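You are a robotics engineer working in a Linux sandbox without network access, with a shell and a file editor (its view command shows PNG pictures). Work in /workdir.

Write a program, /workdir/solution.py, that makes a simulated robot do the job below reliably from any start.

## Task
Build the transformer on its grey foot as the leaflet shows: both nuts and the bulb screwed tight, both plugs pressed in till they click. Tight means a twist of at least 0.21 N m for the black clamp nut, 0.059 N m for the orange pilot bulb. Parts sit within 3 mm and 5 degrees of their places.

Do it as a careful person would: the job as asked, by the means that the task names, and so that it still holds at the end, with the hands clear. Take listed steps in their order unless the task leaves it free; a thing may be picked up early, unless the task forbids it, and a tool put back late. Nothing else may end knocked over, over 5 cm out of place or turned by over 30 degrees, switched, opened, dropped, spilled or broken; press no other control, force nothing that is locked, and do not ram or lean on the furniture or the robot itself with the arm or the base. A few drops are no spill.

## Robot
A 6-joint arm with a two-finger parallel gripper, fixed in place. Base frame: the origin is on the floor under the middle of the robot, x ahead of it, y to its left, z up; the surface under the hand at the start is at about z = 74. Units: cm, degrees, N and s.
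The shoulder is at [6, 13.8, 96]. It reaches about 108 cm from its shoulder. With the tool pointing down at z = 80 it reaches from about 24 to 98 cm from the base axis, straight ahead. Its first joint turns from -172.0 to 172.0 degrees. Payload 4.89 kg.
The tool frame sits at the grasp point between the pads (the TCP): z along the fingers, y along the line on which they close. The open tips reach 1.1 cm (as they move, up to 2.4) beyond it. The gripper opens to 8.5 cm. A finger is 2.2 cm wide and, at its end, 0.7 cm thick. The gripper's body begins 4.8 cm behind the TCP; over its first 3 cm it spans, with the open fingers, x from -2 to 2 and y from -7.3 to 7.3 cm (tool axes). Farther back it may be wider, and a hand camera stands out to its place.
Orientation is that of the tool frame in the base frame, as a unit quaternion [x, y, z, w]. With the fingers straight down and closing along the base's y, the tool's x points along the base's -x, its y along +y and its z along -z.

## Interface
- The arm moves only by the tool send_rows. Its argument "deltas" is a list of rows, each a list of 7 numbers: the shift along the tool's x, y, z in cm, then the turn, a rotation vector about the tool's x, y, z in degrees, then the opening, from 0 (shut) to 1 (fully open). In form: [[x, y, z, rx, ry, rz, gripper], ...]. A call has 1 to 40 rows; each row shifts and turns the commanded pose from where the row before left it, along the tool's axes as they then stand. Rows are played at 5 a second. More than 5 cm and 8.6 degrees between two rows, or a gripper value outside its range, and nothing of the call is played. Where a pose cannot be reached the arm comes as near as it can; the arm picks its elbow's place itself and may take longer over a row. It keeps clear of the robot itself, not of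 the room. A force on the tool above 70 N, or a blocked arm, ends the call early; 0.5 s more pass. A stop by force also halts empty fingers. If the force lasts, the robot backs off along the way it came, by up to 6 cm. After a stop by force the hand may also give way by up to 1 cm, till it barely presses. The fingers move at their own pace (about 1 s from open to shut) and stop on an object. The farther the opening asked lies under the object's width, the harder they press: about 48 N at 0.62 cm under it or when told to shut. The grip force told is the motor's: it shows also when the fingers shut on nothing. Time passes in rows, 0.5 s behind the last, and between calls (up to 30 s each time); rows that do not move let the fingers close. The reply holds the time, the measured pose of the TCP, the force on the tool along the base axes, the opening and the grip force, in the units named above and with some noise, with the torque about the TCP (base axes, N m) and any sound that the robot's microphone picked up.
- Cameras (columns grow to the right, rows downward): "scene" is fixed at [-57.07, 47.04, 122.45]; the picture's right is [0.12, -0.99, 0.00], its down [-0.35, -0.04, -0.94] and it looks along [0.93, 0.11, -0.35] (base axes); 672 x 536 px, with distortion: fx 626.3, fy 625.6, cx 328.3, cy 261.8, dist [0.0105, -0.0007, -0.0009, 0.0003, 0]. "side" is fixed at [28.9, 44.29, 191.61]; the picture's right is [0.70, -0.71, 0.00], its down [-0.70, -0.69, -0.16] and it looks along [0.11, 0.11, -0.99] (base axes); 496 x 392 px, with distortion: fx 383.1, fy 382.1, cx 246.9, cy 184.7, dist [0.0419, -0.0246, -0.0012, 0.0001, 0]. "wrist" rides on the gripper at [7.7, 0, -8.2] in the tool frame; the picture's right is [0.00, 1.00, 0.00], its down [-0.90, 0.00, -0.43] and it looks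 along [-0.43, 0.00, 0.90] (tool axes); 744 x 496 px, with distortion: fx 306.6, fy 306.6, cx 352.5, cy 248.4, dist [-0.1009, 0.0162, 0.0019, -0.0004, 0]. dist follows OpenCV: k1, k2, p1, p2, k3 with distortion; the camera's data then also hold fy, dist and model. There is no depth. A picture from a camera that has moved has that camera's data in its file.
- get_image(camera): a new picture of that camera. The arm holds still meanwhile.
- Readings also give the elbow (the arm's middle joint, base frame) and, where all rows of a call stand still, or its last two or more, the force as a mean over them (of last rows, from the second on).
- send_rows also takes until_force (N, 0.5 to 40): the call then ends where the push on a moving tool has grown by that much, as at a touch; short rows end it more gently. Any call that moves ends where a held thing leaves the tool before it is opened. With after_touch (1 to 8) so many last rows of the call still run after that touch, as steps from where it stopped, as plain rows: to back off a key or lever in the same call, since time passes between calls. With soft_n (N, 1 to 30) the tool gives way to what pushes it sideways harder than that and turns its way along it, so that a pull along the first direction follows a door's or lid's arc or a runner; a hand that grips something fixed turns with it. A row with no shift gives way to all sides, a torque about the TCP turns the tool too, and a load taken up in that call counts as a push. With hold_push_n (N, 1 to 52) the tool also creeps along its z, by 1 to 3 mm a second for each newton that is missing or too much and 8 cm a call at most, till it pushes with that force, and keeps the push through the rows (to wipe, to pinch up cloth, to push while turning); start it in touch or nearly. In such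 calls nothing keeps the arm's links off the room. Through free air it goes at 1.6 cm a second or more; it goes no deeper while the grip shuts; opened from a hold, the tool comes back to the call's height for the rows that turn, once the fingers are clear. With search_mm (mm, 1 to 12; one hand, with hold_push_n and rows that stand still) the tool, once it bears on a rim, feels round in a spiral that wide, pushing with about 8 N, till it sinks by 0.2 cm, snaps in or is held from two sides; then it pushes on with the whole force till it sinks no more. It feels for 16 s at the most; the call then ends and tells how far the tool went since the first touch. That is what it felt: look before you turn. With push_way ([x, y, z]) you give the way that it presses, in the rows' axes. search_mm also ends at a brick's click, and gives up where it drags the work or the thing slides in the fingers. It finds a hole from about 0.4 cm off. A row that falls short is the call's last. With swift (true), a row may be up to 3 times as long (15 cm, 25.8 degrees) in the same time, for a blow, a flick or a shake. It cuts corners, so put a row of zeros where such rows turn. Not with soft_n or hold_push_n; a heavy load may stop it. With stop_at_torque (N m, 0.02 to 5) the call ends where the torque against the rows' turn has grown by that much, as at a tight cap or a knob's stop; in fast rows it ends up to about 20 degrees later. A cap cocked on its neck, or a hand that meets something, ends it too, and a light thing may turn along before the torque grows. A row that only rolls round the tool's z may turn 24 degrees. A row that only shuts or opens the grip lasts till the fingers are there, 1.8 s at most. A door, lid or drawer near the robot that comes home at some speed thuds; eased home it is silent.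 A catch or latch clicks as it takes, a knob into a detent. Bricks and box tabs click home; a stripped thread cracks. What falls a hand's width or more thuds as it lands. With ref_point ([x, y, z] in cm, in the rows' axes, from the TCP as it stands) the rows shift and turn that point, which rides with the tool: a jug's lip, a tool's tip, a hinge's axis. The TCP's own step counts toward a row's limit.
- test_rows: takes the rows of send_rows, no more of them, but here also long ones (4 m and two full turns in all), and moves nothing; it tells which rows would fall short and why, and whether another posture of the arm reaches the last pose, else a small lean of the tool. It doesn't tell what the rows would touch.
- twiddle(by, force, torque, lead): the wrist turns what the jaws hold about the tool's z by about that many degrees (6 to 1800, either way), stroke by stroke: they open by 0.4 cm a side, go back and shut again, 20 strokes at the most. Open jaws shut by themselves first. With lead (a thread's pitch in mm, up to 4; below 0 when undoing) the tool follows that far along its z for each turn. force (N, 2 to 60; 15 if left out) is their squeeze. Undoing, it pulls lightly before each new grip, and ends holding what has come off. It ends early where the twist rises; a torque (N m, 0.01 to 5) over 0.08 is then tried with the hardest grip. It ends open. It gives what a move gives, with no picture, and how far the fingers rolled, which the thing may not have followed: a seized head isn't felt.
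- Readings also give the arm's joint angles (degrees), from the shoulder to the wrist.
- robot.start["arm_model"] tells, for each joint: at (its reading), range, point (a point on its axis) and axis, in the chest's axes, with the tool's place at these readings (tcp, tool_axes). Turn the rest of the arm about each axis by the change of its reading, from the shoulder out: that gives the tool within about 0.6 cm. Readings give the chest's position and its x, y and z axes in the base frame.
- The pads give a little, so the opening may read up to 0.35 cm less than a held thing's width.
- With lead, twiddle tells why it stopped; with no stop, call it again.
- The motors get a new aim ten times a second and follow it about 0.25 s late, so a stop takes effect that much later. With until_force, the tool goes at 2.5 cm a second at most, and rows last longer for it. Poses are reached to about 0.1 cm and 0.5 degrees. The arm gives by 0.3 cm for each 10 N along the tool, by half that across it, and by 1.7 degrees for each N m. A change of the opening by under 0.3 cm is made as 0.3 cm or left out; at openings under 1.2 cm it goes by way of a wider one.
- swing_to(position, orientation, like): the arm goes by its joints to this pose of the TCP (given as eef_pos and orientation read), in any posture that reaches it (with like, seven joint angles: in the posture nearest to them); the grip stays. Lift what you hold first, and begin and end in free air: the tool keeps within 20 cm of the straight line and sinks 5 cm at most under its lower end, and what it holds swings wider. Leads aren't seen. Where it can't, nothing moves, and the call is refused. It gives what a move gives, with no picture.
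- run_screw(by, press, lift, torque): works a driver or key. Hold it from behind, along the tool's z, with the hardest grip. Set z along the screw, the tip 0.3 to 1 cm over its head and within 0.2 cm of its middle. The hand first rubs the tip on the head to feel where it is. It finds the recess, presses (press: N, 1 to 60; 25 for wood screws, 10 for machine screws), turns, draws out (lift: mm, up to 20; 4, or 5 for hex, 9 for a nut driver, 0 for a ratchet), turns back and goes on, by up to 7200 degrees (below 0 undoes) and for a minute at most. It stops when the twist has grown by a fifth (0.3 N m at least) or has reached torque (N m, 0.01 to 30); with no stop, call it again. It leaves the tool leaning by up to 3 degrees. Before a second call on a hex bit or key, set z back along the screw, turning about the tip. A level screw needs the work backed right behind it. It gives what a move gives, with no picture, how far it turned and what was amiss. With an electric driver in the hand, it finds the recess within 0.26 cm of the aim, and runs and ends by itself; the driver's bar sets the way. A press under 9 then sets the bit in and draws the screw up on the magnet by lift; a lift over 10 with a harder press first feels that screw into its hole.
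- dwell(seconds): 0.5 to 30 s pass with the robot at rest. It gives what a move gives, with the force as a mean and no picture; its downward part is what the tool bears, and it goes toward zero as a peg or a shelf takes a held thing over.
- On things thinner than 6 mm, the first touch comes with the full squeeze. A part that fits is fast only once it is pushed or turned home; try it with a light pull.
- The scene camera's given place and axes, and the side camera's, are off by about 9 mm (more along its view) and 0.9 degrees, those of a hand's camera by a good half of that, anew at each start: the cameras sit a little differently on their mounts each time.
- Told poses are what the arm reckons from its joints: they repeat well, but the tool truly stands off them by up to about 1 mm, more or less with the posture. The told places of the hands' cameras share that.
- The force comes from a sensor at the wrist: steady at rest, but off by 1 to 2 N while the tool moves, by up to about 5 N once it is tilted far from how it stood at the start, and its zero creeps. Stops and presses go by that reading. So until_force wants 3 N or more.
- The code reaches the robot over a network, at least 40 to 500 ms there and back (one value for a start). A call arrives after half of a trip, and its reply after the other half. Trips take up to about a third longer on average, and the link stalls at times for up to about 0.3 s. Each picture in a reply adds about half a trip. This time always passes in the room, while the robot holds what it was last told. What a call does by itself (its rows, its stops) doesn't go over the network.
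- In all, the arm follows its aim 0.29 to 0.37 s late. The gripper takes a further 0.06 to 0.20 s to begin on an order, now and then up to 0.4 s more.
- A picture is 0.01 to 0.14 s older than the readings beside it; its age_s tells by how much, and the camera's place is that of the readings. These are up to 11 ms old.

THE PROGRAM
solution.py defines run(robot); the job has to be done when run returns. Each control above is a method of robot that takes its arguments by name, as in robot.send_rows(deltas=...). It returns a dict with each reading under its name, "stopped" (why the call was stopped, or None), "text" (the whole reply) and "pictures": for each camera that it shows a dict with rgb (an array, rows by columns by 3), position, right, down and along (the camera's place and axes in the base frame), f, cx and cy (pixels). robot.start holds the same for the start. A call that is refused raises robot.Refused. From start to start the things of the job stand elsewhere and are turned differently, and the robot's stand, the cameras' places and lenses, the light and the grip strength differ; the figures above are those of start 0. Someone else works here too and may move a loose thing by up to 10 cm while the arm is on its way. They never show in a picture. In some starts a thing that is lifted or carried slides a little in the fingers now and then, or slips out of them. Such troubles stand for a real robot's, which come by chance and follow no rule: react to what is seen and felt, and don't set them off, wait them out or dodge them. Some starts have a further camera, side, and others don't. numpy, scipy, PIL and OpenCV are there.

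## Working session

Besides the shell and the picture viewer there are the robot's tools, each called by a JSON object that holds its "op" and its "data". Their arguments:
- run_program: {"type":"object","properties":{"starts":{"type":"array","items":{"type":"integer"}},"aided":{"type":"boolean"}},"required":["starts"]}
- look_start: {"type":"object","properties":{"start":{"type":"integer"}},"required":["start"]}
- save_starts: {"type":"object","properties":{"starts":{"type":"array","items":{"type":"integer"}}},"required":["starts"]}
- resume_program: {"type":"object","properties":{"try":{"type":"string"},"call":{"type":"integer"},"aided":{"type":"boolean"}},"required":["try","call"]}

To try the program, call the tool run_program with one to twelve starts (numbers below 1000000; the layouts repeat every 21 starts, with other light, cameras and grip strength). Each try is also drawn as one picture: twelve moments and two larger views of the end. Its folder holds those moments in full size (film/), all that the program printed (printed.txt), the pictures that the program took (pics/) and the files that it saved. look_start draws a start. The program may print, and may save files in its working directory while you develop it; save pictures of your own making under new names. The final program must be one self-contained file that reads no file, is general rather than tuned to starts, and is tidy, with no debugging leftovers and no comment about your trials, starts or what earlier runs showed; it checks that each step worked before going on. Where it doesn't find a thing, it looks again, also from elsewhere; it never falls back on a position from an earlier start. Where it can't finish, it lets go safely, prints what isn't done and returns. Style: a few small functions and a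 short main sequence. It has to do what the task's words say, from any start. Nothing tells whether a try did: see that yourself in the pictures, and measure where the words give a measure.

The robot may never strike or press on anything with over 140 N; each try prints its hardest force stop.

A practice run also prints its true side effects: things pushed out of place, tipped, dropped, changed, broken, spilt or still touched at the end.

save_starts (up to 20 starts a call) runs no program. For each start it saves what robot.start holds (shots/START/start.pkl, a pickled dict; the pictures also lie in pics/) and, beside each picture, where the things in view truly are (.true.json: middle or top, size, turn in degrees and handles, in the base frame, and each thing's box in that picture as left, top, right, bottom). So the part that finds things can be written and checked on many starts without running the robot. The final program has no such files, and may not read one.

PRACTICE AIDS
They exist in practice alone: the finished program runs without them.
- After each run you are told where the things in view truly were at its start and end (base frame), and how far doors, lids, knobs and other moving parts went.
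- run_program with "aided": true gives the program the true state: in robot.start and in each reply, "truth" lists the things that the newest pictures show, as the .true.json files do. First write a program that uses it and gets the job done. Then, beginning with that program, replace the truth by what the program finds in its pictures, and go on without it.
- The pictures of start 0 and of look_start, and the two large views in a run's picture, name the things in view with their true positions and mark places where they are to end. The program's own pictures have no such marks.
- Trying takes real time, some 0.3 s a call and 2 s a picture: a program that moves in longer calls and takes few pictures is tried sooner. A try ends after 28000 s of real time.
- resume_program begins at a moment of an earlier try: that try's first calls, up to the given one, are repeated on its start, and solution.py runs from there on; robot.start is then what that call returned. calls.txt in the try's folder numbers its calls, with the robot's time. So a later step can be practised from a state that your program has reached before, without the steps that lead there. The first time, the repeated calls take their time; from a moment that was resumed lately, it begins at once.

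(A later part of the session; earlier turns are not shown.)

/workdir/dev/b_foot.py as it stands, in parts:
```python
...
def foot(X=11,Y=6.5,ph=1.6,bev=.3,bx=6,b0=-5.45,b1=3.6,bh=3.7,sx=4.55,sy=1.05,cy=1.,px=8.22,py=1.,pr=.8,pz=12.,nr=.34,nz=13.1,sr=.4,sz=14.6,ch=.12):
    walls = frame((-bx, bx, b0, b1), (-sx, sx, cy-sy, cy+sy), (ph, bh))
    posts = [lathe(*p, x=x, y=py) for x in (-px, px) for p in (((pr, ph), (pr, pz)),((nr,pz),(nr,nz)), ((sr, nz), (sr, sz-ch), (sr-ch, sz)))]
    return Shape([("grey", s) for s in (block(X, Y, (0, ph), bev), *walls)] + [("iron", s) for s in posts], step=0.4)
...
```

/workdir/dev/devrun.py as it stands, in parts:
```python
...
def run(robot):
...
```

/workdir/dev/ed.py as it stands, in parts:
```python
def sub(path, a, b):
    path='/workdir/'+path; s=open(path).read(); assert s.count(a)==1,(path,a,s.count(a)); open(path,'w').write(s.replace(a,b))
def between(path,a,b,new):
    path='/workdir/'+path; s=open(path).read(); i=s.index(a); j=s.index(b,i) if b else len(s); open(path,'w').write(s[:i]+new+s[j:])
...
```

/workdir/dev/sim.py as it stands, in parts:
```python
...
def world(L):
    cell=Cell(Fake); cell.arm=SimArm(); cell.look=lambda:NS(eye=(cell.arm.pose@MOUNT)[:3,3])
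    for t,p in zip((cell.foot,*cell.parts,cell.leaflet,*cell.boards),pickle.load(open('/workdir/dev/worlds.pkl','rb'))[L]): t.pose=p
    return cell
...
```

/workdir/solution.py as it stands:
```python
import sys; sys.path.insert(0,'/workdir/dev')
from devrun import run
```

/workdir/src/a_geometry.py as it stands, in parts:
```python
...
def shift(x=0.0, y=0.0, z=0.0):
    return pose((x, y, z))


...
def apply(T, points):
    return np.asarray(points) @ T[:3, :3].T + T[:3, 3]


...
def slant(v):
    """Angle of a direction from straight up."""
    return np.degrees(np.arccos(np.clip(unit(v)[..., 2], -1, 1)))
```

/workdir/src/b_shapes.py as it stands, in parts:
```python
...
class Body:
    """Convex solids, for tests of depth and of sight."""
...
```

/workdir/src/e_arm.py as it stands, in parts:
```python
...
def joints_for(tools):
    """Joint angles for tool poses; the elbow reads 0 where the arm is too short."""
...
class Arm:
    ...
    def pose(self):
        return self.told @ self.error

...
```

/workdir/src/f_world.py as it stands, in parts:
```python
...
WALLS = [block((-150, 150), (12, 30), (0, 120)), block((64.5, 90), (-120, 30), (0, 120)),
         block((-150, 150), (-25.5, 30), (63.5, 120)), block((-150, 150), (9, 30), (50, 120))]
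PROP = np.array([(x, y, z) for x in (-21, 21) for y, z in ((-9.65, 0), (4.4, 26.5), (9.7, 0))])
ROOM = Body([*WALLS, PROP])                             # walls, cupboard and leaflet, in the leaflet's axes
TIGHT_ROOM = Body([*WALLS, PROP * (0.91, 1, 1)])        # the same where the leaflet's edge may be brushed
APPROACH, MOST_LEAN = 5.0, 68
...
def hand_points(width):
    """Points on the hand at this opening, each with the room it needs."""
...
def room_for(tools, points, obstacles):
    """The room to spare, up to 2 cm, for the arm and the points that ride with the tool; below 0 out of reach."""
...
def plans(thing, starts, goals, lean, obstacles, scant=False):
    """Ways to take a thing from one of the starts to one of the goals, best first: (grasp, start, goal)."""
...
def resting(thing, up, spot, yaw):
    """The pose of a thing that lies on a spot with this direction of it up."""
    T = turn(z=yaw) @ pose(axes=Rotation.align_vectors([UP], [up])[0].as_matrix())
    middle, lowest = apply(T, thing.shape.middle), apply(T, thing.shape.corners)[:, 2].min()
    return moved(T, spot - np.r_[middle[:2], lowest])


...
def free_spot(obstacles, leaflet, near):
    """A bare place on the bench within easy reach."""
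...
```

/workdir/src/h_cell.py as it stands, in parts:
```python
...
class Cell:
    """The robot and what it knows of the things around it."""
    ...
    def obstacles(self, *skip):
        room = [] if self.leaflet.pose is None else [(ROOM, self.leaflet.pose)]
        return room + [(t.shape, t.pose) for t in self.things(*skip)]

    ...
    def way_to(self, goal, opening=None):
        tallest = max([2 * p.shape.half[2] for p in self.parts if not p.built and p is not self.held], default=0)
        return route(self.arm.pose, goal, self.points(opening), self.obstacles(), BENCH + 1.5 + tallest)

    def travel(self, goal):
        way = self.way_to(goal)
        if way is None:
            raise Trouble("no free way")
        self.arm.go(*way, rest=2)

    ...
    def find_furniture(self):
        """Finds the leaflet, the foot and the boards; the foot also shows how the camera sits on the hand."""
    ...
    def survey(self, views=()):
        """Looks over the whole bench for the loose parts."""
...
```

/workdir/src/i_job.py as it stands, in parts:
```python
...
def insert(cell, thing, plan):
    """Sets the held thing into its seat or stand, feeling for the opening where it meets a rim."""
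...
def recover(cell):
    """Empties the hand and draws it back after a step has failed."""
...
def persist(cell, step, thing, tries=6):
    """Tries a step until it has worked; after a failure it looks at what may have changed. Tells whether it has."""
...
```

```bash
cd /workdir && cat src/i_job.py; cat dev/logged.py dev/sim.py dev/why2.py dev/sum.py dev/lg.sh dev/ed.py
```

```text
from h_cell import *

# ---------------------------------------------------------------- the steps of the job

STILL = [[0] * 6]


@dataclass
class Plan:
    grasp: Grasp
    start: np.ndarray
    goal: np.ndarray
    base: Thing             # what the thing is set into; None for the bare bench
    way: list               # to the start


def choose(cell, thing, target):
    """The best plan that the arm can carry out: straight into the target, or else to where the thing can be gripped anew."""
    obstacles, board = cell.obstacles(thing), cell.boards[1]
    seats = [target.pose @ thing.seat] if target is thing.base else []
    stands = [board.pose @ T for T in thing.stands if not raised(thing)]
    spot = free_spot(obstacles, cell.leaflet.pose, thing.pose[:3, 3])
    for base, choices in ((target, plans(thing, [thing.pose], seats, thing.lean, obstacles)),
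                          (board, plans(thing, [thing.pose], stands, MOST_LEAN, obstacles)),
                          (None, detours(thing, spot, seats + stands, obstacles)), (None, fetches(thing, spot, obstacles))):
        for grasp, start, goal in itertools.islice(choices, 10):
            way = cell.way_to(start @ grasp.pose @ shift(z=-APPROACH), grasp.opening)
            if way:
                return Plan(grasp, start, goal, base, way)
    raise Trouble(f"there is no way to take the {thing.name}")


def approach(cell, thing, views, plan):
    """Brings the open hand before a thing; tells whether the thing still shows there."""
    cell.arm.set_fingers(plan.grasp.opening)
    cell.arm.go(*plan.way, rest=2)
    thing.pose, view = plan.start, cell.look()
    share = cell.refit(thing, [*views, view]), cell.refit(thing, [view], np.full(6, 1e-3))
    g = plan.grasp; print("take", thing.name, "shift", np.array(gap(plan.start, thing.pose)), np.array(share), "lean", slant(-(plan.start @ g.pose)[:3, 2]).round(), "grasp", g.pose[:3, 3], g.pose[:3, 1], g.pose[:3, 2], round(g.opening, 1), plan.base and plan.base.name)
    return share[1] > 0.45 * share[0]


def take(cell, thing, grasp):
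    """Grips the thing before the hand and lifts it."""
    arm, tool = cell.arm, settled(thing) @ grasp.pose
    tool = tool @ turn(y=turn_between(tool, arm.pose)[1])
    arm.go(tool @ shift(z=-3), rest=2)
    arm.move(tool, until_force=8, rest=2)
    if gap(arm.pose, tool)[0] > 0.3:
        raise Trouble(f"the hand does not get at the {thing.name}")
    off = inv(settled(thing) @ grasp.pose) @ arm.pose
    arm.set_fingers(max(grasp.width - thing.squeeze, 0))
    if not arm.grips() or abs(arm.width - grasp.width + 0.1) > 0.35:
        raise Trouble(f"the fingers missed the {thing.name}")
    cell.held = thing
    cell.gripped = cell.in_hand = inv(grasp.pose @ shift(off[0, 3], 0, off[2, 3]) @ turn(y=turn_between(np.eye(4), off)[1]))
    lift(cell)


def lift(cell):
    arm, thing = cell.arm, cell.held
    arm.go(moved(arm.pose, UP * (2.5 + thing.entry * raised(thing))), pace=0.3)


def sight_held(cell, view):
    """Measures how the held thing sits in the fingers. What one view hardly tells stays as gripped, unless it has slid."""
    thing, tool, blockers = cell.held, view.tool, cell.obstacles()[1:]
    T, share = best_fit(thing.shape, [tool @ cell.gripped], [view], (0.02, 0.02, 0.02, 0.2, 0.3, 0.2), blockers, tool[:3, :3])
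    if share < 0.65:
        middle = shift(*apply(cell.gripped, thing.shape.middle))
        guesses = [tool @ middle @ shift(x, 0, z) @ turn(y=angle) @ inv(middle) @ cell.gripped
                   for x in (0, -0.5, 0.5) for z in (0, -0.4, 0.5, 1) for angle in (0, -20, -8, 8, 20)]
        slid = best_fit(thing.shape, guesses, [view], (0.1, 0.02, 0.1, 0.2, 1.5, 0.2), blockers, tool[:3, :3])
        print("   slid?", round(share, 2), round(slid[1], 2))
        if slid[1] > share + 0.15:
            T, share = slid
            cell.gripped = inv(tool) @ T
    print("   held", (inv(tool) @ T)[:3, 3] - cell.in_hand[:3, 3], turn_between(np.eye(4), inv(tool) @ T @ inv(cell.in_hand)), round(share, 2))
    if share < 0.35 or not cell.arm.grips():
        raise Trouble(f"the {thing.name} has slipped in the fingers")
    cell.in_hand = inv(tool) @ T


def sight_base(cell, base, view):
    """Measures where the thing under the held one stands. The foot is known better than one view tells; a board slides easily."""
    blockers = cell.obstacles(base)[1:] + [(cell.held.shape, view.tool @ cell.in_hand)]
    B, share = best_fit(base.shape, [base.pose], [view], (0.02, 0.02, 0.01, 0.05, 0.05, 0.5), blockers)
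    if base in cell.boards and share < 0.6:
        wide = best_fit(base.shape, around(base.pose, 1), [view], (1, 1, 0.01, 0.05, 0.05, 2), blockers, reaches=(14, 9, 6, 4, 3, 2, 1.5))
        B, share = max((B, share), wide, key=lambda found: found[1])
    print("      base", B[:3, 3] - base.pose[:3, 3], turn_between(base.pose, B), round(share, 2))
    if base is not cell.foot:
        base.pose = B


def push_down(arm, rows, force=12, **options):
    arm.play(rows, hold_push_n=force, push_way=(-arm.pose[2, :3]).tolist(), **options)


def insert(cell, thing, plan):
    """Sets the held thing into its seat or stand, feeling for the opening where it meets a rim."""
    arm, base = cell.arm, plan.base
    on_base, rise = inv(base.pose) @ plan.goal, thing.rise * (base is thing.base)

    def tool(height):
        return moved(base.pose @ on_base, height * UP) @ inv(cell.in_hand)

    def height():
        return (arm.pose @ cell.in_hand)[2, 3] - (base.pose @ on_base)[2, 3] - rise

    cell.travel(tool(thing.entry + 2))
    for attempt in range(3):
        for above in (0.8, 0.4):
            view = cell.look()
            sight_held(cell, view)
            sight_base(cell, base, view)
            if room_for(np.array([tool(rise), tool(thing.entry)]), hand_points(plan.grasp.width), cell.obstacles()).min() < -0.55:
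                raise Trouble(f"the {thing.name} sits awry in the fingers")
            arm.go(tool(thing.entry + above), pace=0.3, rest=2)
        if arm.move(tool(rise - 0.7), pace=0.05, until_force=7, rest=0) or not arm.grips():
            raise Trouble(f"the {thing.name} does not meet the {base.name}")
        print("down to", height().round(2))
        if height() > 0.25 and thing.entry > 1:
            push_down(arm, STILL * 3, search_mm=3)
            print("searched to", height().round(2))
        if 0.25 < height() < thing.entry - rise - 0.2:
            tip = apply(inv(arm.pose), apply(base.pose @ on_base, (0, 0, 0)) + UP * (height() + rise + thing.shape.corners[:, 2].min()))
            push_down(arm, [[0, 0, 0, 0, way, 0] for way in [1] * 4 + [-1] * 8 + [1] * 4], ref_point=tip.tolist())
            print("rocked to", height().round(2))
        if -0.4 - rise < height() < 0.35:
            return
        arm.go(moved(arm.pose, UP * (thing.entry + 2 + attempt - rise - height())), pace=0.2, rest=2)
    raise Trouble(f"the {thing.name} does not go in")


def put_down(cell, goal):
    """Lowers the held thing onto the bench."""
    tool = goal @ inv(cell.in_hand)
    cell.travel(moved(tool, 2.5 * UP))
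    cell.arm.move(moved(tool, -UP), pace=0.08, until_force=5, rest=0)


def let_go(cell, opening):
    arm = cell.arm
    if cell.held:
        cell.held.pose, cell.held = arm.pose @ cell.in_hand, None
    arm.set_fingers(opening)
    arm.move(arm.pose @ shift(z=-APPROACH), pace=0.4, rest=2)


def place(cell, thing, target):
    """Brings a loose part into its seat or stand, gripping it anew on the way where it has to."""
    doubted = np.eye(4)
    for _ in range(8):
        views = cell.locate(thing)
        plan = choose(cell, thing, target)
        if not approach(cell, thing, views, plan) and gap(doubted, plan.start)[0] > 0.5:
            doubted = plan.start
            continue
        take(cell, thing, plan.grasp)
        if plan.base:
            insert(cell, thing, plan)
        else:
            put_down(cell, plan.goal)
        let_go(cell, plan.grasp.opening)
        if plan.base is target:
            return
    raise Trouble(f"the {thing.name} can't be gripped so that it goes in")


def stand_over(cell, thing, tips, opening):
    """Brings the upright hand over a thing's axis; gives the tool's pose with the finger tips at that height on it."""
    arm, top = cell.arm, apply(thing.pose, (0, 0, tips)) + UP * (1.1 + 0.94 * finger_drop(opening))
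    tools = np.array([pose(top) @ turn(z=bearing(thing.pose[:3, 0]) + roll) @ turn(y=180) for roll in range(0, 360, 90)])
    tools = tools[np.argsort(np.abs(joints_for(tools)[:, 5]) / 180 - room_for(tools, hand_points(opening), cell.obstacles(thing)).clip(-9, 0.5) * 4)]
    arm.set_fingers(opening)
    cell.travel(tools[0] @ shift(z=-4))
    cell.look()
    arm.go(tools[0] @ shift(z=-2), rest=2)
    return tools[0]


def press(cell, plug):
    """Presses a plug with the shut finger tips, ever harder, till it clicks."""
    arm, tool = cell.arm, stand_over(cell, plug, plug.shape.corners[:, 2].max(), 0)
    arm.move(tool @ shift(z=0.5), pace=0.1, until_force=5, rest=0)
    for force in (16, 28, 40, 52):
        arm.play(STILL * 10, hold_push_n=force)
        if "snap" in str(arm.reading.get("heard")):
            break
    arm.go(arm.pose @ shift(z=-APPROACH), pace=0.4, rest=2)


def tighten(arm, thing, width):
    """Turns on in small steps until the wrist measures well over the twist asked for; gives the twist."""
    arm.set_fingers(arm.width)
    zero, twist = arm.reading["torque"][2], 0
    arm.set_fingers(max(width - 1.5 * thing.squeeze, 0))
    for _ in range(12):
        if twist > 1.35 * thing.torque + 0.015 or not arm.play([[0, 0, 0, 0, 0, 1.5], *STILL]):
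            break
        twist = arm.reading["torque"][2] - zero
    print("   twist", round(twist, 3), _)
    return twist


def screw(cell, thing):
    """Turns a nut or the bulb down until it is tight."""
    arm, (middle, _, width) = cell.arm, thing.grips[0]
    arm.go(stand_over(cell, thing, middle[2] - 0.45, width + 1.2), until_force=8, rest=2)
    for _ in range(6):
        if arm.call("twiddle", by=1080, force=20, torque=1.35 * thing.torque, lead=1.2)["stopped"]:
            break
    twist = tighten(arm, thing, width)
    let_go(cell, width + 1.2)
    if twist < 1.2 * thing.torque:
        raise Trouble(f"the {thing.name} did not come tight")


def sits(cell, thing, rise):
    """Whether two views show the thing in its seat, at most so much above it."""
    seat = thing.base.pose @ thing.seat
    if thing.pose is None or np.linalg.norm(apply(thing.pose, thing.shape.middle) - apply(seat, thing.shape.middle)) > 2:
        return False
    views = [cell.look()]
    views.append(cell.look_at(apply(seat, thing.shape.middle), 17 + thing.shape.radius, views, thing))
    share = cell.refit(thing, views, (0.2, 0.2, 0.2, 2, 2, 3))
    thing.pose = min((thing.pose @ twin for twin in thing.twins), key=lambda T: gap(T, seat)[1])
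    off = apply(thing.pose, thing.shape.middle) - apply(seat, thing.shape.middle)
    print("sits", thing.name, off @ seat[:3, :3], turn_between(seat, thing.pose), round(share, 2))
    angle = slant(thing.pose[:3, 2]) / 2 if thing.torque else gap(thing.pose, seat)[1]
    return share > 0.4 and np.hypot(*off[:2]) < 0.22 + rise / 4 and off[2] < rise + 0.22 and angle < 4 + 4 * rise


def mount(cell, thing):
    """One step of the leaflet."""
    if not sits(cell, thing, thing.rise):
        place(cell, thing, thing.base)
        if not sits(cell, thing, thing.rise):
            raise Trouble(f"the {thing.name} does not sit in its place")
    if thing.rise:
        (screw if thing.torque else press)(cell, thing)
        thing.pose = moved(thing.pose, UP * ((thing.base.pose @ thing.seat)[2, 3] - thing.pose[2, 3]))
        if not sits(cell, thing, 0):
            raise Trouble(f"the {thing.name} is not home")
    thing.built = True


def draw_back(cell, rise):
    """Lifts the hand out of a tight place, and then on to where it has more room."""
    arm = cell.arm
    arm.move(moved(arm.pose, rise * UP), pace=0.2, until_force=25)
    inward = bearing(SHOULDER - arm.pose[:3, 3])
    tools = np.array([moved(arm.pose, up * UP + pull * heading(inward + way))
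                      for up in (0, 4) for pull in (0, 4) for way in (0, -60, 60)])
    arm.move(tools[room_for(tools, cell.points(), cell.obstacles()).argmax()], pace=0.2, until_force=10)


def set_aside(cell):
    """Lays the held thing on a bare place, however it sits in the fingers."""
    arm, thing, obstacles = cell.arm, cell.held, cell.obstacles()
    draw_back(cell, thing.entry + 2)
    grasp, spot = Grasp(inv(cell.in_hand), round(arm.width, 1), 0, 0), free_spot(obstacles, cell.leaflet.pose, arm.pose[:3, 3])
    places = np.array([resting(thing, up, spot, yaw) @ twin for up in thing.rests for yaw in range(0, 360, 30) for twin in thing.twins])
    for _, i in holds(grasp, places, MOST_LEAN):
        if room_for(places[[i]] @ grasp.pose, hand_points(grasp.width), obstacles)[0] > 0:
            return put_down(cell, places[i])
    tool = pose(spot + 12 * UP) @ turn(z=bearing(spot - SHOULDER)) @ turn(y=180)
    put_down(cell, moved(tool, UP * (BENCH - lowest(tool[None], cell.points())[0])) @ cell.in_hand)


def recover(cell):
    """Empties the hand and draws it back after a step has failed."""
    arm, thing = cell.arm, cell.held
    if thing and arm.grips():
        try:
            set_aside(cell)
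        except Trouble:
            arm.move(moved(arm.pose, UP * (BENCH - arm.pose[2, 3])), pace=0.1, until_force=6, rest=0)
    if thing and not arm.grips():
        cell.held, thing.pose = None, resting(thing, thing.rests[0], np.r_[arm.pose[:2, 3], BENCH], 0)
    let_go(cell, min(arm.width + 1.2 * arm.grips(), OPEN))
    draw_back(cell, 1)


def park(cell, bulb):
    """Stands the bulb in its stand, where it can't roll away."""
    if not raised(bulb):
        place(cell, bulb, cell.boards[1])
    cell.locate(bulb)
    if not raised(bulb):
        raise Trouble("the bulb is not in its stand")


def persist(cell, step, thing, tries=6):
    """Tries a step until it has worked; after a failure it looks at what may have changed. Tells whether it has."""
    for thing.failures in range(tries):
        try:
            if thing.failures:
                cell.follow(cell.foot)
                if thing.stands:
                    cell.follow(cell.boards[1])
            if thing.failures in (2, 4):
                cell.survey()
            step(cell, thing)
            return True
        except Trouble as trouble:
            print(f"! Trouble: {trouble}.")
            recover(cell)
    return False


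def run(robot):
    cell = Cell(robot)
    home = cell.arm.pose
    try:
        cell.survey(cell.find_furniture())
        persist(cell, park, cell.parts[-1], tries=3)
        all(persist(cell, mount, thing) for thing in cell.parts)
        cell.travel(home)
    except (Trouble, robot.Refused) as trouble:
        print(f"Stopped: {trouble}.")
        recover(cell)
    missing = [part.name for part in cell.parts if not part.built]
    print(f"Not mounted: {', '.join(missing)}." if missing else "The transformer is built.")
import sys,pickle,time; sys.path.insert(0,'/workdir/src')
import numpy as np, cv2
np.set_printoptions(precision=2,suppress=True,linewidth=220)
USUAL=('stopped','text','clock','eef_pos','orientation','ft_force','torque','gripper_width','grip_force','joint angles','elbow',"joints allow a turn about the tool's z of",'chest position','chest axes','truth','pictures','mean force')
def q3(r):
    from e_arm import joints_for,pose,Rotation
    return joints_for(pose(r['eef_pos'],Rotation.from_quat(r['orientation']).as_matrix()))[2]
class Logged:
    """Wraps the robot: one line a call, pictures and truth kept."""
    def __init__(s,robot):
        s.robot=robot; s.start=robot.start; s.Refused=robot.Refused; s.n=0; s.log=[]; s.tag=''; s.truth={}; s.last=robot.start
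        s.note(robot.start); s.out=sys.stdout; sys.stdout=open('log.txt','w',buffering=1)
        for c,p in (robot.start.get('pictures') or {}).items(): s.keep(c,p,robot.start.get('truth'))
    def note(s,r):
        for t in r.get('truth') or []:
            L=s.truth.setdefault(t['name'],[])
            if 'nut' in t['name']:
                L[:]=[o for o in L if np.linalg.norm(np.subtract(o['centre'],t['centre']))>2][-1:]+[t]
            else: L[:]=[t]
    def keep(s,cam,p,truth):
        p=dict(p); p['png']=cv2.imencode('.png',p.pop('rgb'),[cv2.IMWRITE_PNG_COMPRESSION,1])[1]
        s.log.append(dict(n=s.n,tag=s.tag,cam=cam,pic=p,truth=truth,r={k:s.last[k] for k in('eef_pos','orientation','gripper_width','clock')}))
    def save(s,**more): pickle.dump(dict(log=s.log,truth=s.truth,**more),open('log.pkl','wb')); sys.stdout=s.out; print(''.join(l[:200] for l in open('log.txt') if l.startswith('!'))[-1500:])
    def __getattr__(s,name):
        def call(**k):
            r=getattr(s.robot,name)(**k); s.n+=1; s.note(r)
            if name=='get_image': s.keep(k['camera'],r['pictures'][k['camera']],r.get('truth')); print(f'  #{s.n} pic {len(s.log)-1} {s.tag}',flush=True); return r
            if 'eef_pos' in r:
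                s.last=r; opts=' '.join(f'{a}={b}' for a,b in k.items() if a not in('deltas','push_way'))
                f=lambda v,n=2:' '.join(f'{x:.{n}f}' for x in v)
                print(f"  #{s.n} {r['clock']:.0f}s {name if name!='send_rows' else len(k['deltas'])} {opts} p={f(r['eef_pos'])} F={f(r.get('mean force',r['ft_force']),1)} M={f(r['torque'])} w={r['gripper_width']}/{r['grip_force']:.0f}"+(f" q3={r['joint angles'][3]}/{q3(r):.1f}" if r['joint angles'][3]<35 else ''),(r['stopped'] or '').split(';')[0].replace('the force on the tool changed by as much as was asked','touch'),{a:b for a,b in r.items() if a not in USUAL and not a.startswith('stopped')} or '',flush=True)
            return r
        return call
def load(run):
    import glob
    D=pickle.load(open(sorted(glob.glob(f'/workdir/runs/{run}*/log.pkl'))[-1],'rb'))
    return D
def picture(l): return {**l['pic'],'rgb':cv2.imdecode(l['pic']['png'],1)}
# sim.py LAYOUT.. : the whole job with a kinematic stub, to test planning
from data import *
import i_job
from i_job import *
from types import SimpleNamespace as NS
class SimArm:
    def __init__(s): s.pose=pose((54.3,13.5,100.6))@turn(y=180); s.width=8.5
    def go(s,*poses,**k):
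        for T in poses:
            q=joints_for(T)
            if not allowed(q) or q[2]<5: raise Trouble('out of reach %s'%q.round())
        s.pose=poses[-1]
    def move(s,*poses,**k):
        try: s.go(*poses); return True
        except Trouble: print('(short)',end=''); return False
    def set_fingers(s,w): s.width=w
def world(L):
    cell=Cell(Fake); cell.arm=SimArm(); cell.look=lambda:NS(eye=(cell.arm.pose@MOUNT)[:3,3])
    for t,p in zip((cell.foot,*cell.parts,cell.leaflet,*cell.boards),pickle.load(open('/workdir/dev/worlds.pkl','rb'))[L]): t.pose=p
    return cell
def simplace(cell,th,target):
    arm=cell.arm
    for _ in range(4):
        cell.close_ups(th); t=time.time(); p=choose(cell,th,target); t=time.time()-t
        g=p.grasp
        print(f" {'' if p.base is th.base else 'S' if p.base else 'B'}{slant(-(p.start@g.pose)[:3,2]):.0f}/{slant(-(p.goal@g.pose)[:3,2]):.0f}"+(f"c{g.cost:.1f}" if g.cost>.6 else '')+(f"({t:.0f}s)" if t>4 else '')+(f"q{q:.0f}" if (q:=joints_for(p.start@g.pose)[2])<20 else ''),end='')
        arm.width=g.opening; arm.go(*p.way); arm.go(p.start@g.pose); arm.width=g.width; th.pose=p.start; cell.held=th; cell.in_hand=inv(g.pose)
        lift(cell); tool=p.goal@g.pose; cell.travel(moved(tool,UP*(th.entry+2 if p.base else 2.5))); arm.go(tool); let_go(cell,g.opening)
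        if p.base is target: return
    raise Trouble('loop')
def simjob(L,stop=None):
    cell=world(L); print('L%d'%L,end='')
    for th,target in [(cell.parts[-1],cell.boards[1])]+[(p,p.base) for p in cell.parts]:
        if stop is not None and cell.parts.index(th)==stop and target is th.base: return cell
        print(' |'+(th.name[:4] if target is th.base else 'park'),end='')
        try:
            simplace(cell,th,target)
            if target is th.base:
                th.pose=th.base.pose@th.seat; cell.close_ups(th)
                if th.rise:
                    T=stand_over(cell,th,*((th.grips[0][0][2]-.45,th.grips[0][2]+1.2) if th.torque else (th.shape.corners[:,2].max(),0)))
                    r=min(room_for(np.array([T@turn(z=a)]),hand_points(round(cell.arm.width,1)),cell.obstacles(th))[0] for a in ([0] if not th.torque else [0]))
                    if r<0: print(' ROOM%.1f'%r,end='')
        except Trouble as e:
            print(' !!',e,end=''); cell.held=None; cell.arm.pose=pose((54.3,13.5,100.6))@turn(y=180)
        if target is th.base: th.pose=th.base.pose@th.seat; th.built=True
    print(flush=True)
if __name__=='__main__':
    for L in map(int,sys.argv[1:]): simjob(L)
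from sim import *
import collections
def diag(L,k):
    cell=world(L)
    if k<10:
        for p in cell.parts[:k]: p.pose=p.base.pose@p.seat
    th=cell.parts[k]; obs=cell.obstacles(th); names=['room']+[t.name for t in cell.things(th)]
    m=apply(th.pose,th.shape.middle)
    print('L',L,th.name,m,'r %.1f'%np.linalg.norm(m[:2]-SHOULDER[:2]),'bearing %.0f'%bearing(m-SHOULDER),'z axis',th.pose[:3,2],'in leaflet',apply(inv(cell.leaflet.pose),m),'in board',apply(inv(cell.boards[1].pose),m))
    def culprit(tools,pts):
        q=joints_for(tools)
        if not allowed(q).all() or q[:,2].min()<BENT: return 'reach'
        r=[room_for(tools,pts,[o]).min() for o in obs]; b=room_for(tools,pts,[]).min()
        return 'ok' if min(r)>=0 else 'bench' if b<0 else names[np.argmin(r)]
    A=np.array([th.pose@t for t in th.twins]); cnt=collections.defaultdict(collections.Counter); best=0
    for g in grasps(th,False):
        tools=A@g.pose; q=joints_for(tools); ok=(slant(-tools[:,:3,2])<75)&(lowest(tools,hand_points(g.width))>BENCH)&allowed(q)
        if ok.any(): best=max(best,q[ok,2].max())
        for c,i in holds(g,A,MOST_LEAN):
            tool=A[i]@g.pose; cnt[int(slant(-tool[:3,2])//15*15)][culprit(np.array([tool@shift(z=-k) for k in (0,2,5)]),hand_points(g.opening))]+=1
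    print('   best q3 %.0f'%best,{a:dict(c) for a,c in sorted(cnt.items())})
if __name__=='__main__':
    for a in sys.argv[1:]: diag(*map(int,a.split(':')))
# sum.py PREFIX: one compact line per step of each run
import sys,glob,re
for d in sorted(glob.glob(f'/workdir/runs/{sys.argv[1]}*')):
    out=d.split('/')[-1]+':'; t=''
    for l in open(d+'/log.txt'):
        l=l.rstrip(); w=l.split()
        if l.startswith('=='): out+=f" | {l[3:7].strip()}@{w[-2]}"; t=w[-1]
        elif l.startswith('take'): out+=' '+{'None':'B','board':'S'}.get(w[-1],'')+'L'+re.search(r'lean (\d+)',l)[1]
        elif l.startswith('down to'): out+=f' d{float(w[-1]):.1f}' if abs(float(w[-1]))>.22 else ''
        elif l.startswith('drag'): out+=' DRAG'
        elif l.startswith('searched'): out+=f' s{float(w[-1]):.1f}'
        elif l.startswith('rocked'): out+=f' r{float(w[-1]):.1f}'
        elif l.startswith('   slid'): out+=' slid' if float(w[2])>float(w[1])+.15 else f' low{w[1]}'
        elif l.startswith('   twist'): out+=f' T{w[1]}'
        elif l.startswith('locate'):
            v=[float(x) for x in re.findall(r'-?\d+\.\d*',l)]
            if len(v)<4 or v[0]<.45 or max(map(abs,v[1:]))>1: out+=f' ({l[7:]})'
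        elif l.startswith(('follow','!','No view')): out+=f'\n      [{l[:100]}]'
        elif 'heard' in l and "'snap'" not in l: out+=' HEARD'+l.split("'heard':")[1][:20]
    print(out,t)
#!/bin/bash
# lg.sh run from [to]: the log without pictures and plain moves
f=$(ls -d /workdir/runs/$1*/log.txt | tail -1)
sed -n "/$2/,${3:+/}${3:-\$}${3:+/}p" $f | grep -v ' pic ' | grep -vE "^  #[0-9]+ [0-9]+s [0-9]+  p=[^{]*/[0-9]+  $" | sed 's/np.float64//g' | cut -c1-${W:-230}
def sub(path, a, b):
    path='/workdir/'+path; s=open(path).read(); assert s.count(a)==1,(path,a,s.count(a)); open(path,'w').write(s.replace(a,b))
def between(path,a,b,new):
    path='/workdir/'+path; s=open(path).read(); i=s.index(a); j=s.index(b,i) if b else len(s); open(path,'w').write(s[:i]+new+s[j:])
A,B,C,D,E,F,G,H,I=('src/'+n+'.py' for n in 'a_geometry b_shapes c_parts d_fit e_arm f_world g_find h_cell i_job'.split())
```

```bash
cd /workdir/dev && cat > t.py <<'EOF'
from sim import *
import f_world
cell=world(2)
for p in cell.parts[:6]: p.pose=p.base.pose@p.seat; p.built=True
th=max(cell.parts[6:8],key=lambda t:t.pose[0,3])
obs=cell.obstacles(th)
print(th.pose[:3,3],apply(inv(cell.leaflet.pose),th.pose[:3,3]))
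spot=free_spot(obs,cell.leaflet.pose,th.pose[:3,3])
for k in (1,.95,.91,.88,.85,.8):
    room=Body([*WALLS,PROP*(k,1,1)])
    places=[resting(th,UP,spot,yaw) for yaw in range(0,360,30)]
    t=time.time()
    P=list(itertools.islice(plans(th,[th.pose],places,MOST_LEAN,[(room,obs[0][1]),*obs[1:]],True),4))
    print(k,len(P),'%.0fs'%(time.time()-t))
    for g,s,e in P:
        tool=s@g.pose
        print('   lean %.0f q3 %.0f'%(slant(-tool[:3,2]),joints_for(tool)[2]),'cost %.1f'%g.cost,g.pose[:3,3],'room',room_for(np.array([tool@shift(z=-b) for b in (0,2,5)]),hand_points(g.opening),obs),bool(cell.way_to(tool@shift(z=-APPROACH),g.opening)))
EOF
OMP_NUM_THREADS=1 python t.py
```

```text
[109.2   25.4   74.85] [26.3   2.12  0.85]
1 0 12s
0.95 0 9s
0.91 0 9s
0.88 4 6s
   lean 45 q3 14 cost 2.8 [-1.86 -0.24  1.87] room [-2.01 -1.56 -0.56] True
   lean 45 q3 14 cost 2.8 [1.86 0.24 1.87] room [-2.01 -1.56 -0.56] True
   lean 48 q3 14 cost 1.8 [-1.42 -0.19  1.93] room [-2.11 -1.29 -0.7 ] True
   lean 48 q3 14 cost 1.8 [1.42 0.19 1.93] room [-2.11 -1.29 -0.7 ] True
0.85 4 6s
   lean 45 q3 14 cost 2.8 [-1.86 -0.24  1.87] room [-2.01 -1.56 -0.56] True
   lean 45 q3 14 cost 2.8 [1.86 0.24 1.87] room [-2.01 -1.56 -0.56] True
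   lean 48 q3 14 cost 1.8 [-1.42 -0.19  1.93] room [-2.11 -1.29 -0.7 ] True
   lean 48 q3 14 cost 1.8 [1.42 0.19 1.93] room [-2.11 -1.29 -0.7 ] True
0.8 4 2s
   lean 45 q3 16 cost 1.1 [1.31 0.   2.02] room [-2.88 -2.19 -1.53] False
   lean 45 q3 16 cost 1.1 [-1.31  0.    2.02] room [-2.88 -2.19 -1.53] False
   lean 45 q3 16 cost 1.1 [-1.31  0.    2.02] room [-2.79 -2.37 -1.53] False
   lean 45 q3 16 cost 1.1 [1.31 0.   2.02] room [-2.79 -2.37 -1.53] False
```

```bash
cd /workdir/dev && python - <<'EOF'
from ed import *
sub(F,'PROP * (0.91, 1, 1)','PROP * (0.87, 1, 1)')
between(I,'def run(robot):',None,'''def run(robot):
    cell = Cell(robot)
    home = cell.arm.pose
    try:
        cell.survey(cell.find_furniture())
        persist(cell, park, cell.parts[-1], tries=3)
        all(persist(cell, mount, thing) for thing in cell.parts)
        cell.travel(home)
    except (Trouble, robot.Refused) as trouble:
        print(f"Stopped: {trouble}.")
        with suppress(Trouble, robot.Refused):
            recover(cell)
    missing = [part.name for part in cell.parts if not part.built]
    print(f"Not mounted: {', '.join(missing)}." if missing else "The transformer is built.")
''')
import re
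for f in (H,I):
    p='/workdir/'+f; L=open(p).read().split('\n')
    L=[l+'  # dbg' if re.match(r'\s*(g = plan.grasp; )?print\("',l) and not l.endswith('# dbg') else l for l in L]
    open(p,'w').write('\n'.join(L))
EOF
grep -n "dbg" ../src/*.py | cut -c1-90
cat > /workdir/build.py <<'EOF'
# build.py final|dev : writes solution.py
import sys,glob,re
if sys.argv[1]=='dev':
    open('/workdir/solution.py','w').write("import sys; sys.path.insert(0,'/workdir/dev')\nfrom devrun import run\n"); sys.exit()
out=open('/workdir/src/header.txt').read()
for f in sorted(glob.glob('/workdir/src/?_*.py')):
    s=re.sub(r'^from [a-i]_\w+ import \*\n','\n',open(f).read())
    out+=s
out=''.join(l for l in out.splitlines(True) if not l.rstrip().endswith('# dbg')).replace('"! Trouble','"Trouble')
open('/workdir/solution.py','w').write(out)
EOF
cat > /workdir/src/header.txt <<'EOF'
"""Builds the transformer on its foot.

The hand's camera finds the foot, the boards and the parts by matching their shapes to its pictures. Each part is
gripped, measured in the fingers, set into its seat by sight and feel, pressed or screwed home, and then checked.
"""
EOF
cd /workdir && python build.py final && python -c "import solution" && wc solution.py && python -m pyflakes solution.py 2>&1 | head
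```

```text
../src/h_cell.py:162:            print("locate", thing.name, round(merit, 2), T is not Non
../src/h_cell.py:184:            print("follow", base.name, round(merit, 2), T is not None
../src/i_job.py:39:    g = plan.grasp; print("take", thing.name, "shift", np.array(gap(pla
../src/i_job.py:74:        print("   slid?", round(share, 2), round(slid[1], 2))  # dbg
../src/i_job.py:78:    print("   held", (inv(tool) @ T)[:3, 3] - cell.in_hand[:3, 3], turn
../src/i_job.py:91:    print("      base", B[:3, 3] - base.pose[:3, 3], turn_between(base.
../src/i_job.py:122:        print("down to", height().round(2))  # dbg
../src/i_job.py:125:            print("searched to", height().round(2))  # dbg
../src/i_job.py:129:            print("rocked to", height().round(2))  # dbg
../src/i_job.py:203:    print("   twist", round(twist, 3), _)  # dbg
../src/i_job.py:230:    print("sits", thing.name, off @ seat[:3, :3], turn_between(seat, t
 1547 10049 78846 solution.py
python3.13: No module named pyflakes
```

```bash
cd /workdir && python build.py dev && cat solution.py
```

```text
import sys; sys.path.insert(0,'/workdir/dev')
from devrun import run
```

{"op": "run_program", "data": {"starts": [4,5]}}

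```text
start 4: the program ran to its end; ended at 989 s after 552 calls; force stops 1, the hardest at 70 N; side effects: none; picture: runs/024_start4/film.png
truly, at the start (base frame, cm): transformer foot middle [48.0, 57.8, 81.3], turned 0.0 degrees; iron core middle [15.4, 44.5, 78.8], turned 119.0 degrees; blue coil middle [27.5, 57.8, 77.1], turned -165.0 degrees; red coil middle [84.9, 66.9, 77.5], turned -153.0 degrees; iron yoke middle [3.7, 51.8, 75.9], turned 158.0 degrees; rubber saddle middle [34.4, 40.7, 74.7], turned -115.0 degrees; clamp bar middle [10.5, 70.5, 76.2], turned 9.0 degrees; black clamp nut middle [49.7, 44.7, 74.8], turned 156.0 degrees; black clamp nut middle [64.4, 61.6, 74.8], turned 54.0 degrees; yellow link plug middle [65.5, 52.8, 74.9], turned 95.0 degrees; white bulb holder middle [94.5, 56.0, 75.8], turned 158.0 degrees; orange pilot bulb middle [70.6, 54.4, 75.8], turned 72.0 degrees
truly, at the end (base frame, cm): transformer foot middle [48.0, 57.8, 81.3], turned 0.0 degrees; iron core middle [48.0, 58.8, 79.7], turned 0.0 degrees; blue coil middle [44.5, 56.8, 80.4], turned 0.0 degrees; red coil middle [51.5, 56.9, 80.4], turned 0.0 degrees; iron yoke middle [48.0, 58.8, 84.6], turned 0.0 degrees; rubber saddle middle [48.0, 58.8, 85.5], turned -180.0 degrees; clamp bar middle [48.0, 58.8, 86.7], turned 0.0 degrees; black clamp nut middle [56.2, 58.8, 88.8], turned 136.0 degrees; black clamp nut middle [39.8, 58.8, 88.8], turned 38.0 degrees; yellow link plug middle [44.5, 53.7, 79.8], turned 180.0 degrees; white bulb holder middle [51.6, 53.9, 80.3], turned -180.0 degrees; orange pilot bulb middle [55.1, 57.5, 76.7], turned 16.0 degrees; transformer leaflet middle [48.0, 83.1, 87.3], turned 0.0 degrees; right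 transformer parts board middle [82.8, 55.6, 75.2], turned 3.0 degrees
! Trouble: the saddle does not sit in its place.
! Trouble: the bulb does not sit in its place.
! Trouble: the bulb is not to be found.
! Trouble: the bulb is not to be found.
! GAVE UP bulb

start 5: the program ran to its end; ended at 1107 s after 594 calls; force stops 0; side effects: none; picture: runs/024_start5/film.png
truly, at the start (base frame, cm): transformer foot middle [71.9, 18.0, 81.3], turned 74.0 degrees; iron core middle [64.8, 36.9, 78.8], turned -31.0 degrees; blue coil middle [48.6, 25.9, 76.6], turned -166.0 degrees; red coil middle [91.0, -13.8, 76.6], turned 171.0 degrees; iron yoke middle [47.4, 56.9, 75.5], turned -123.0 degrees; rubber saddle middle [59.3, 63.2, 75.2], turned 152.0 degrees; clamp bar middle [78.2, 49.8, 76.2], turned -87.0 degrees; black clamp nut middle [76.8, -34.2, 74.8], turned -87.0 degrees; black clamp nut middle [77.6, -9.9, 75.7], turned 58.0 degrees; yellow link plug middle [55.8, 19.0, 74.9], turned 59.0 degrees; white bulb holder middle [54.4, 11.3, 74.9], turned -27.0 degrees; orange pilot bulb middle [66.3, -34.7, 74.9], turned 66.0 degrees; right transformer parts board middle [66.6, -19.6, 75.2], turned -82.0 degrees
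truly, at the end (base frame, cm): transformer foot middle [71.9, 18.0, 81.3], turned 74.0 degrees; iron core middle [71.0, 18.3, 79.7], turned 73.0 degrees; blue coil middle [71.8, 14.4, 80.4], turned 73.0 degrees; red coil middle [73.9, 21.2, 80.4], turned 76.0 degrees; iron yoke middle [70.9, 18.3, 84.6], turned -108.0 degrees; rubber saddle middle [70.9, 18.3, 85.5], turned -108.0 degrees; clamp bar middle [70.9, 18.4, 86.7], turned -106.0 degrees; black clamp nut middle [73.2, 26.2, 88.8], turned -30.0 degrees; black clamp nut middle [68.6, 10.5, 88.8], turned 53.0 degrees; yellow link plug middle [74.7, 13.5, 79.8], turned 73.0 degrees; white bulb holder middle [76.8, 20.4, 80.3], turned 76.0 degrees; orange pilot bulb middle [82.1, 19.3, 74.9], turned 142.0 degrees; transformer leaflet middle [93.1, 17.0, 87.3], turned -90.0 degrees; right transformer parts board middle [66.4, -19.5, 75.2], turned -82.0 degrees; left transformer parts board middle [66.2, 49.2, 74.8], turned -87.0 degrees
! Trouble: the saddle does not meet the yoke.
! Trouble: the saddle does not sit in its place.
! Trouble: the bulb did not come tight.
! Trouble: the bulb did not come tight.
! Trouble: there is no way to take the bulb.
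! GAVE UP bulb
```

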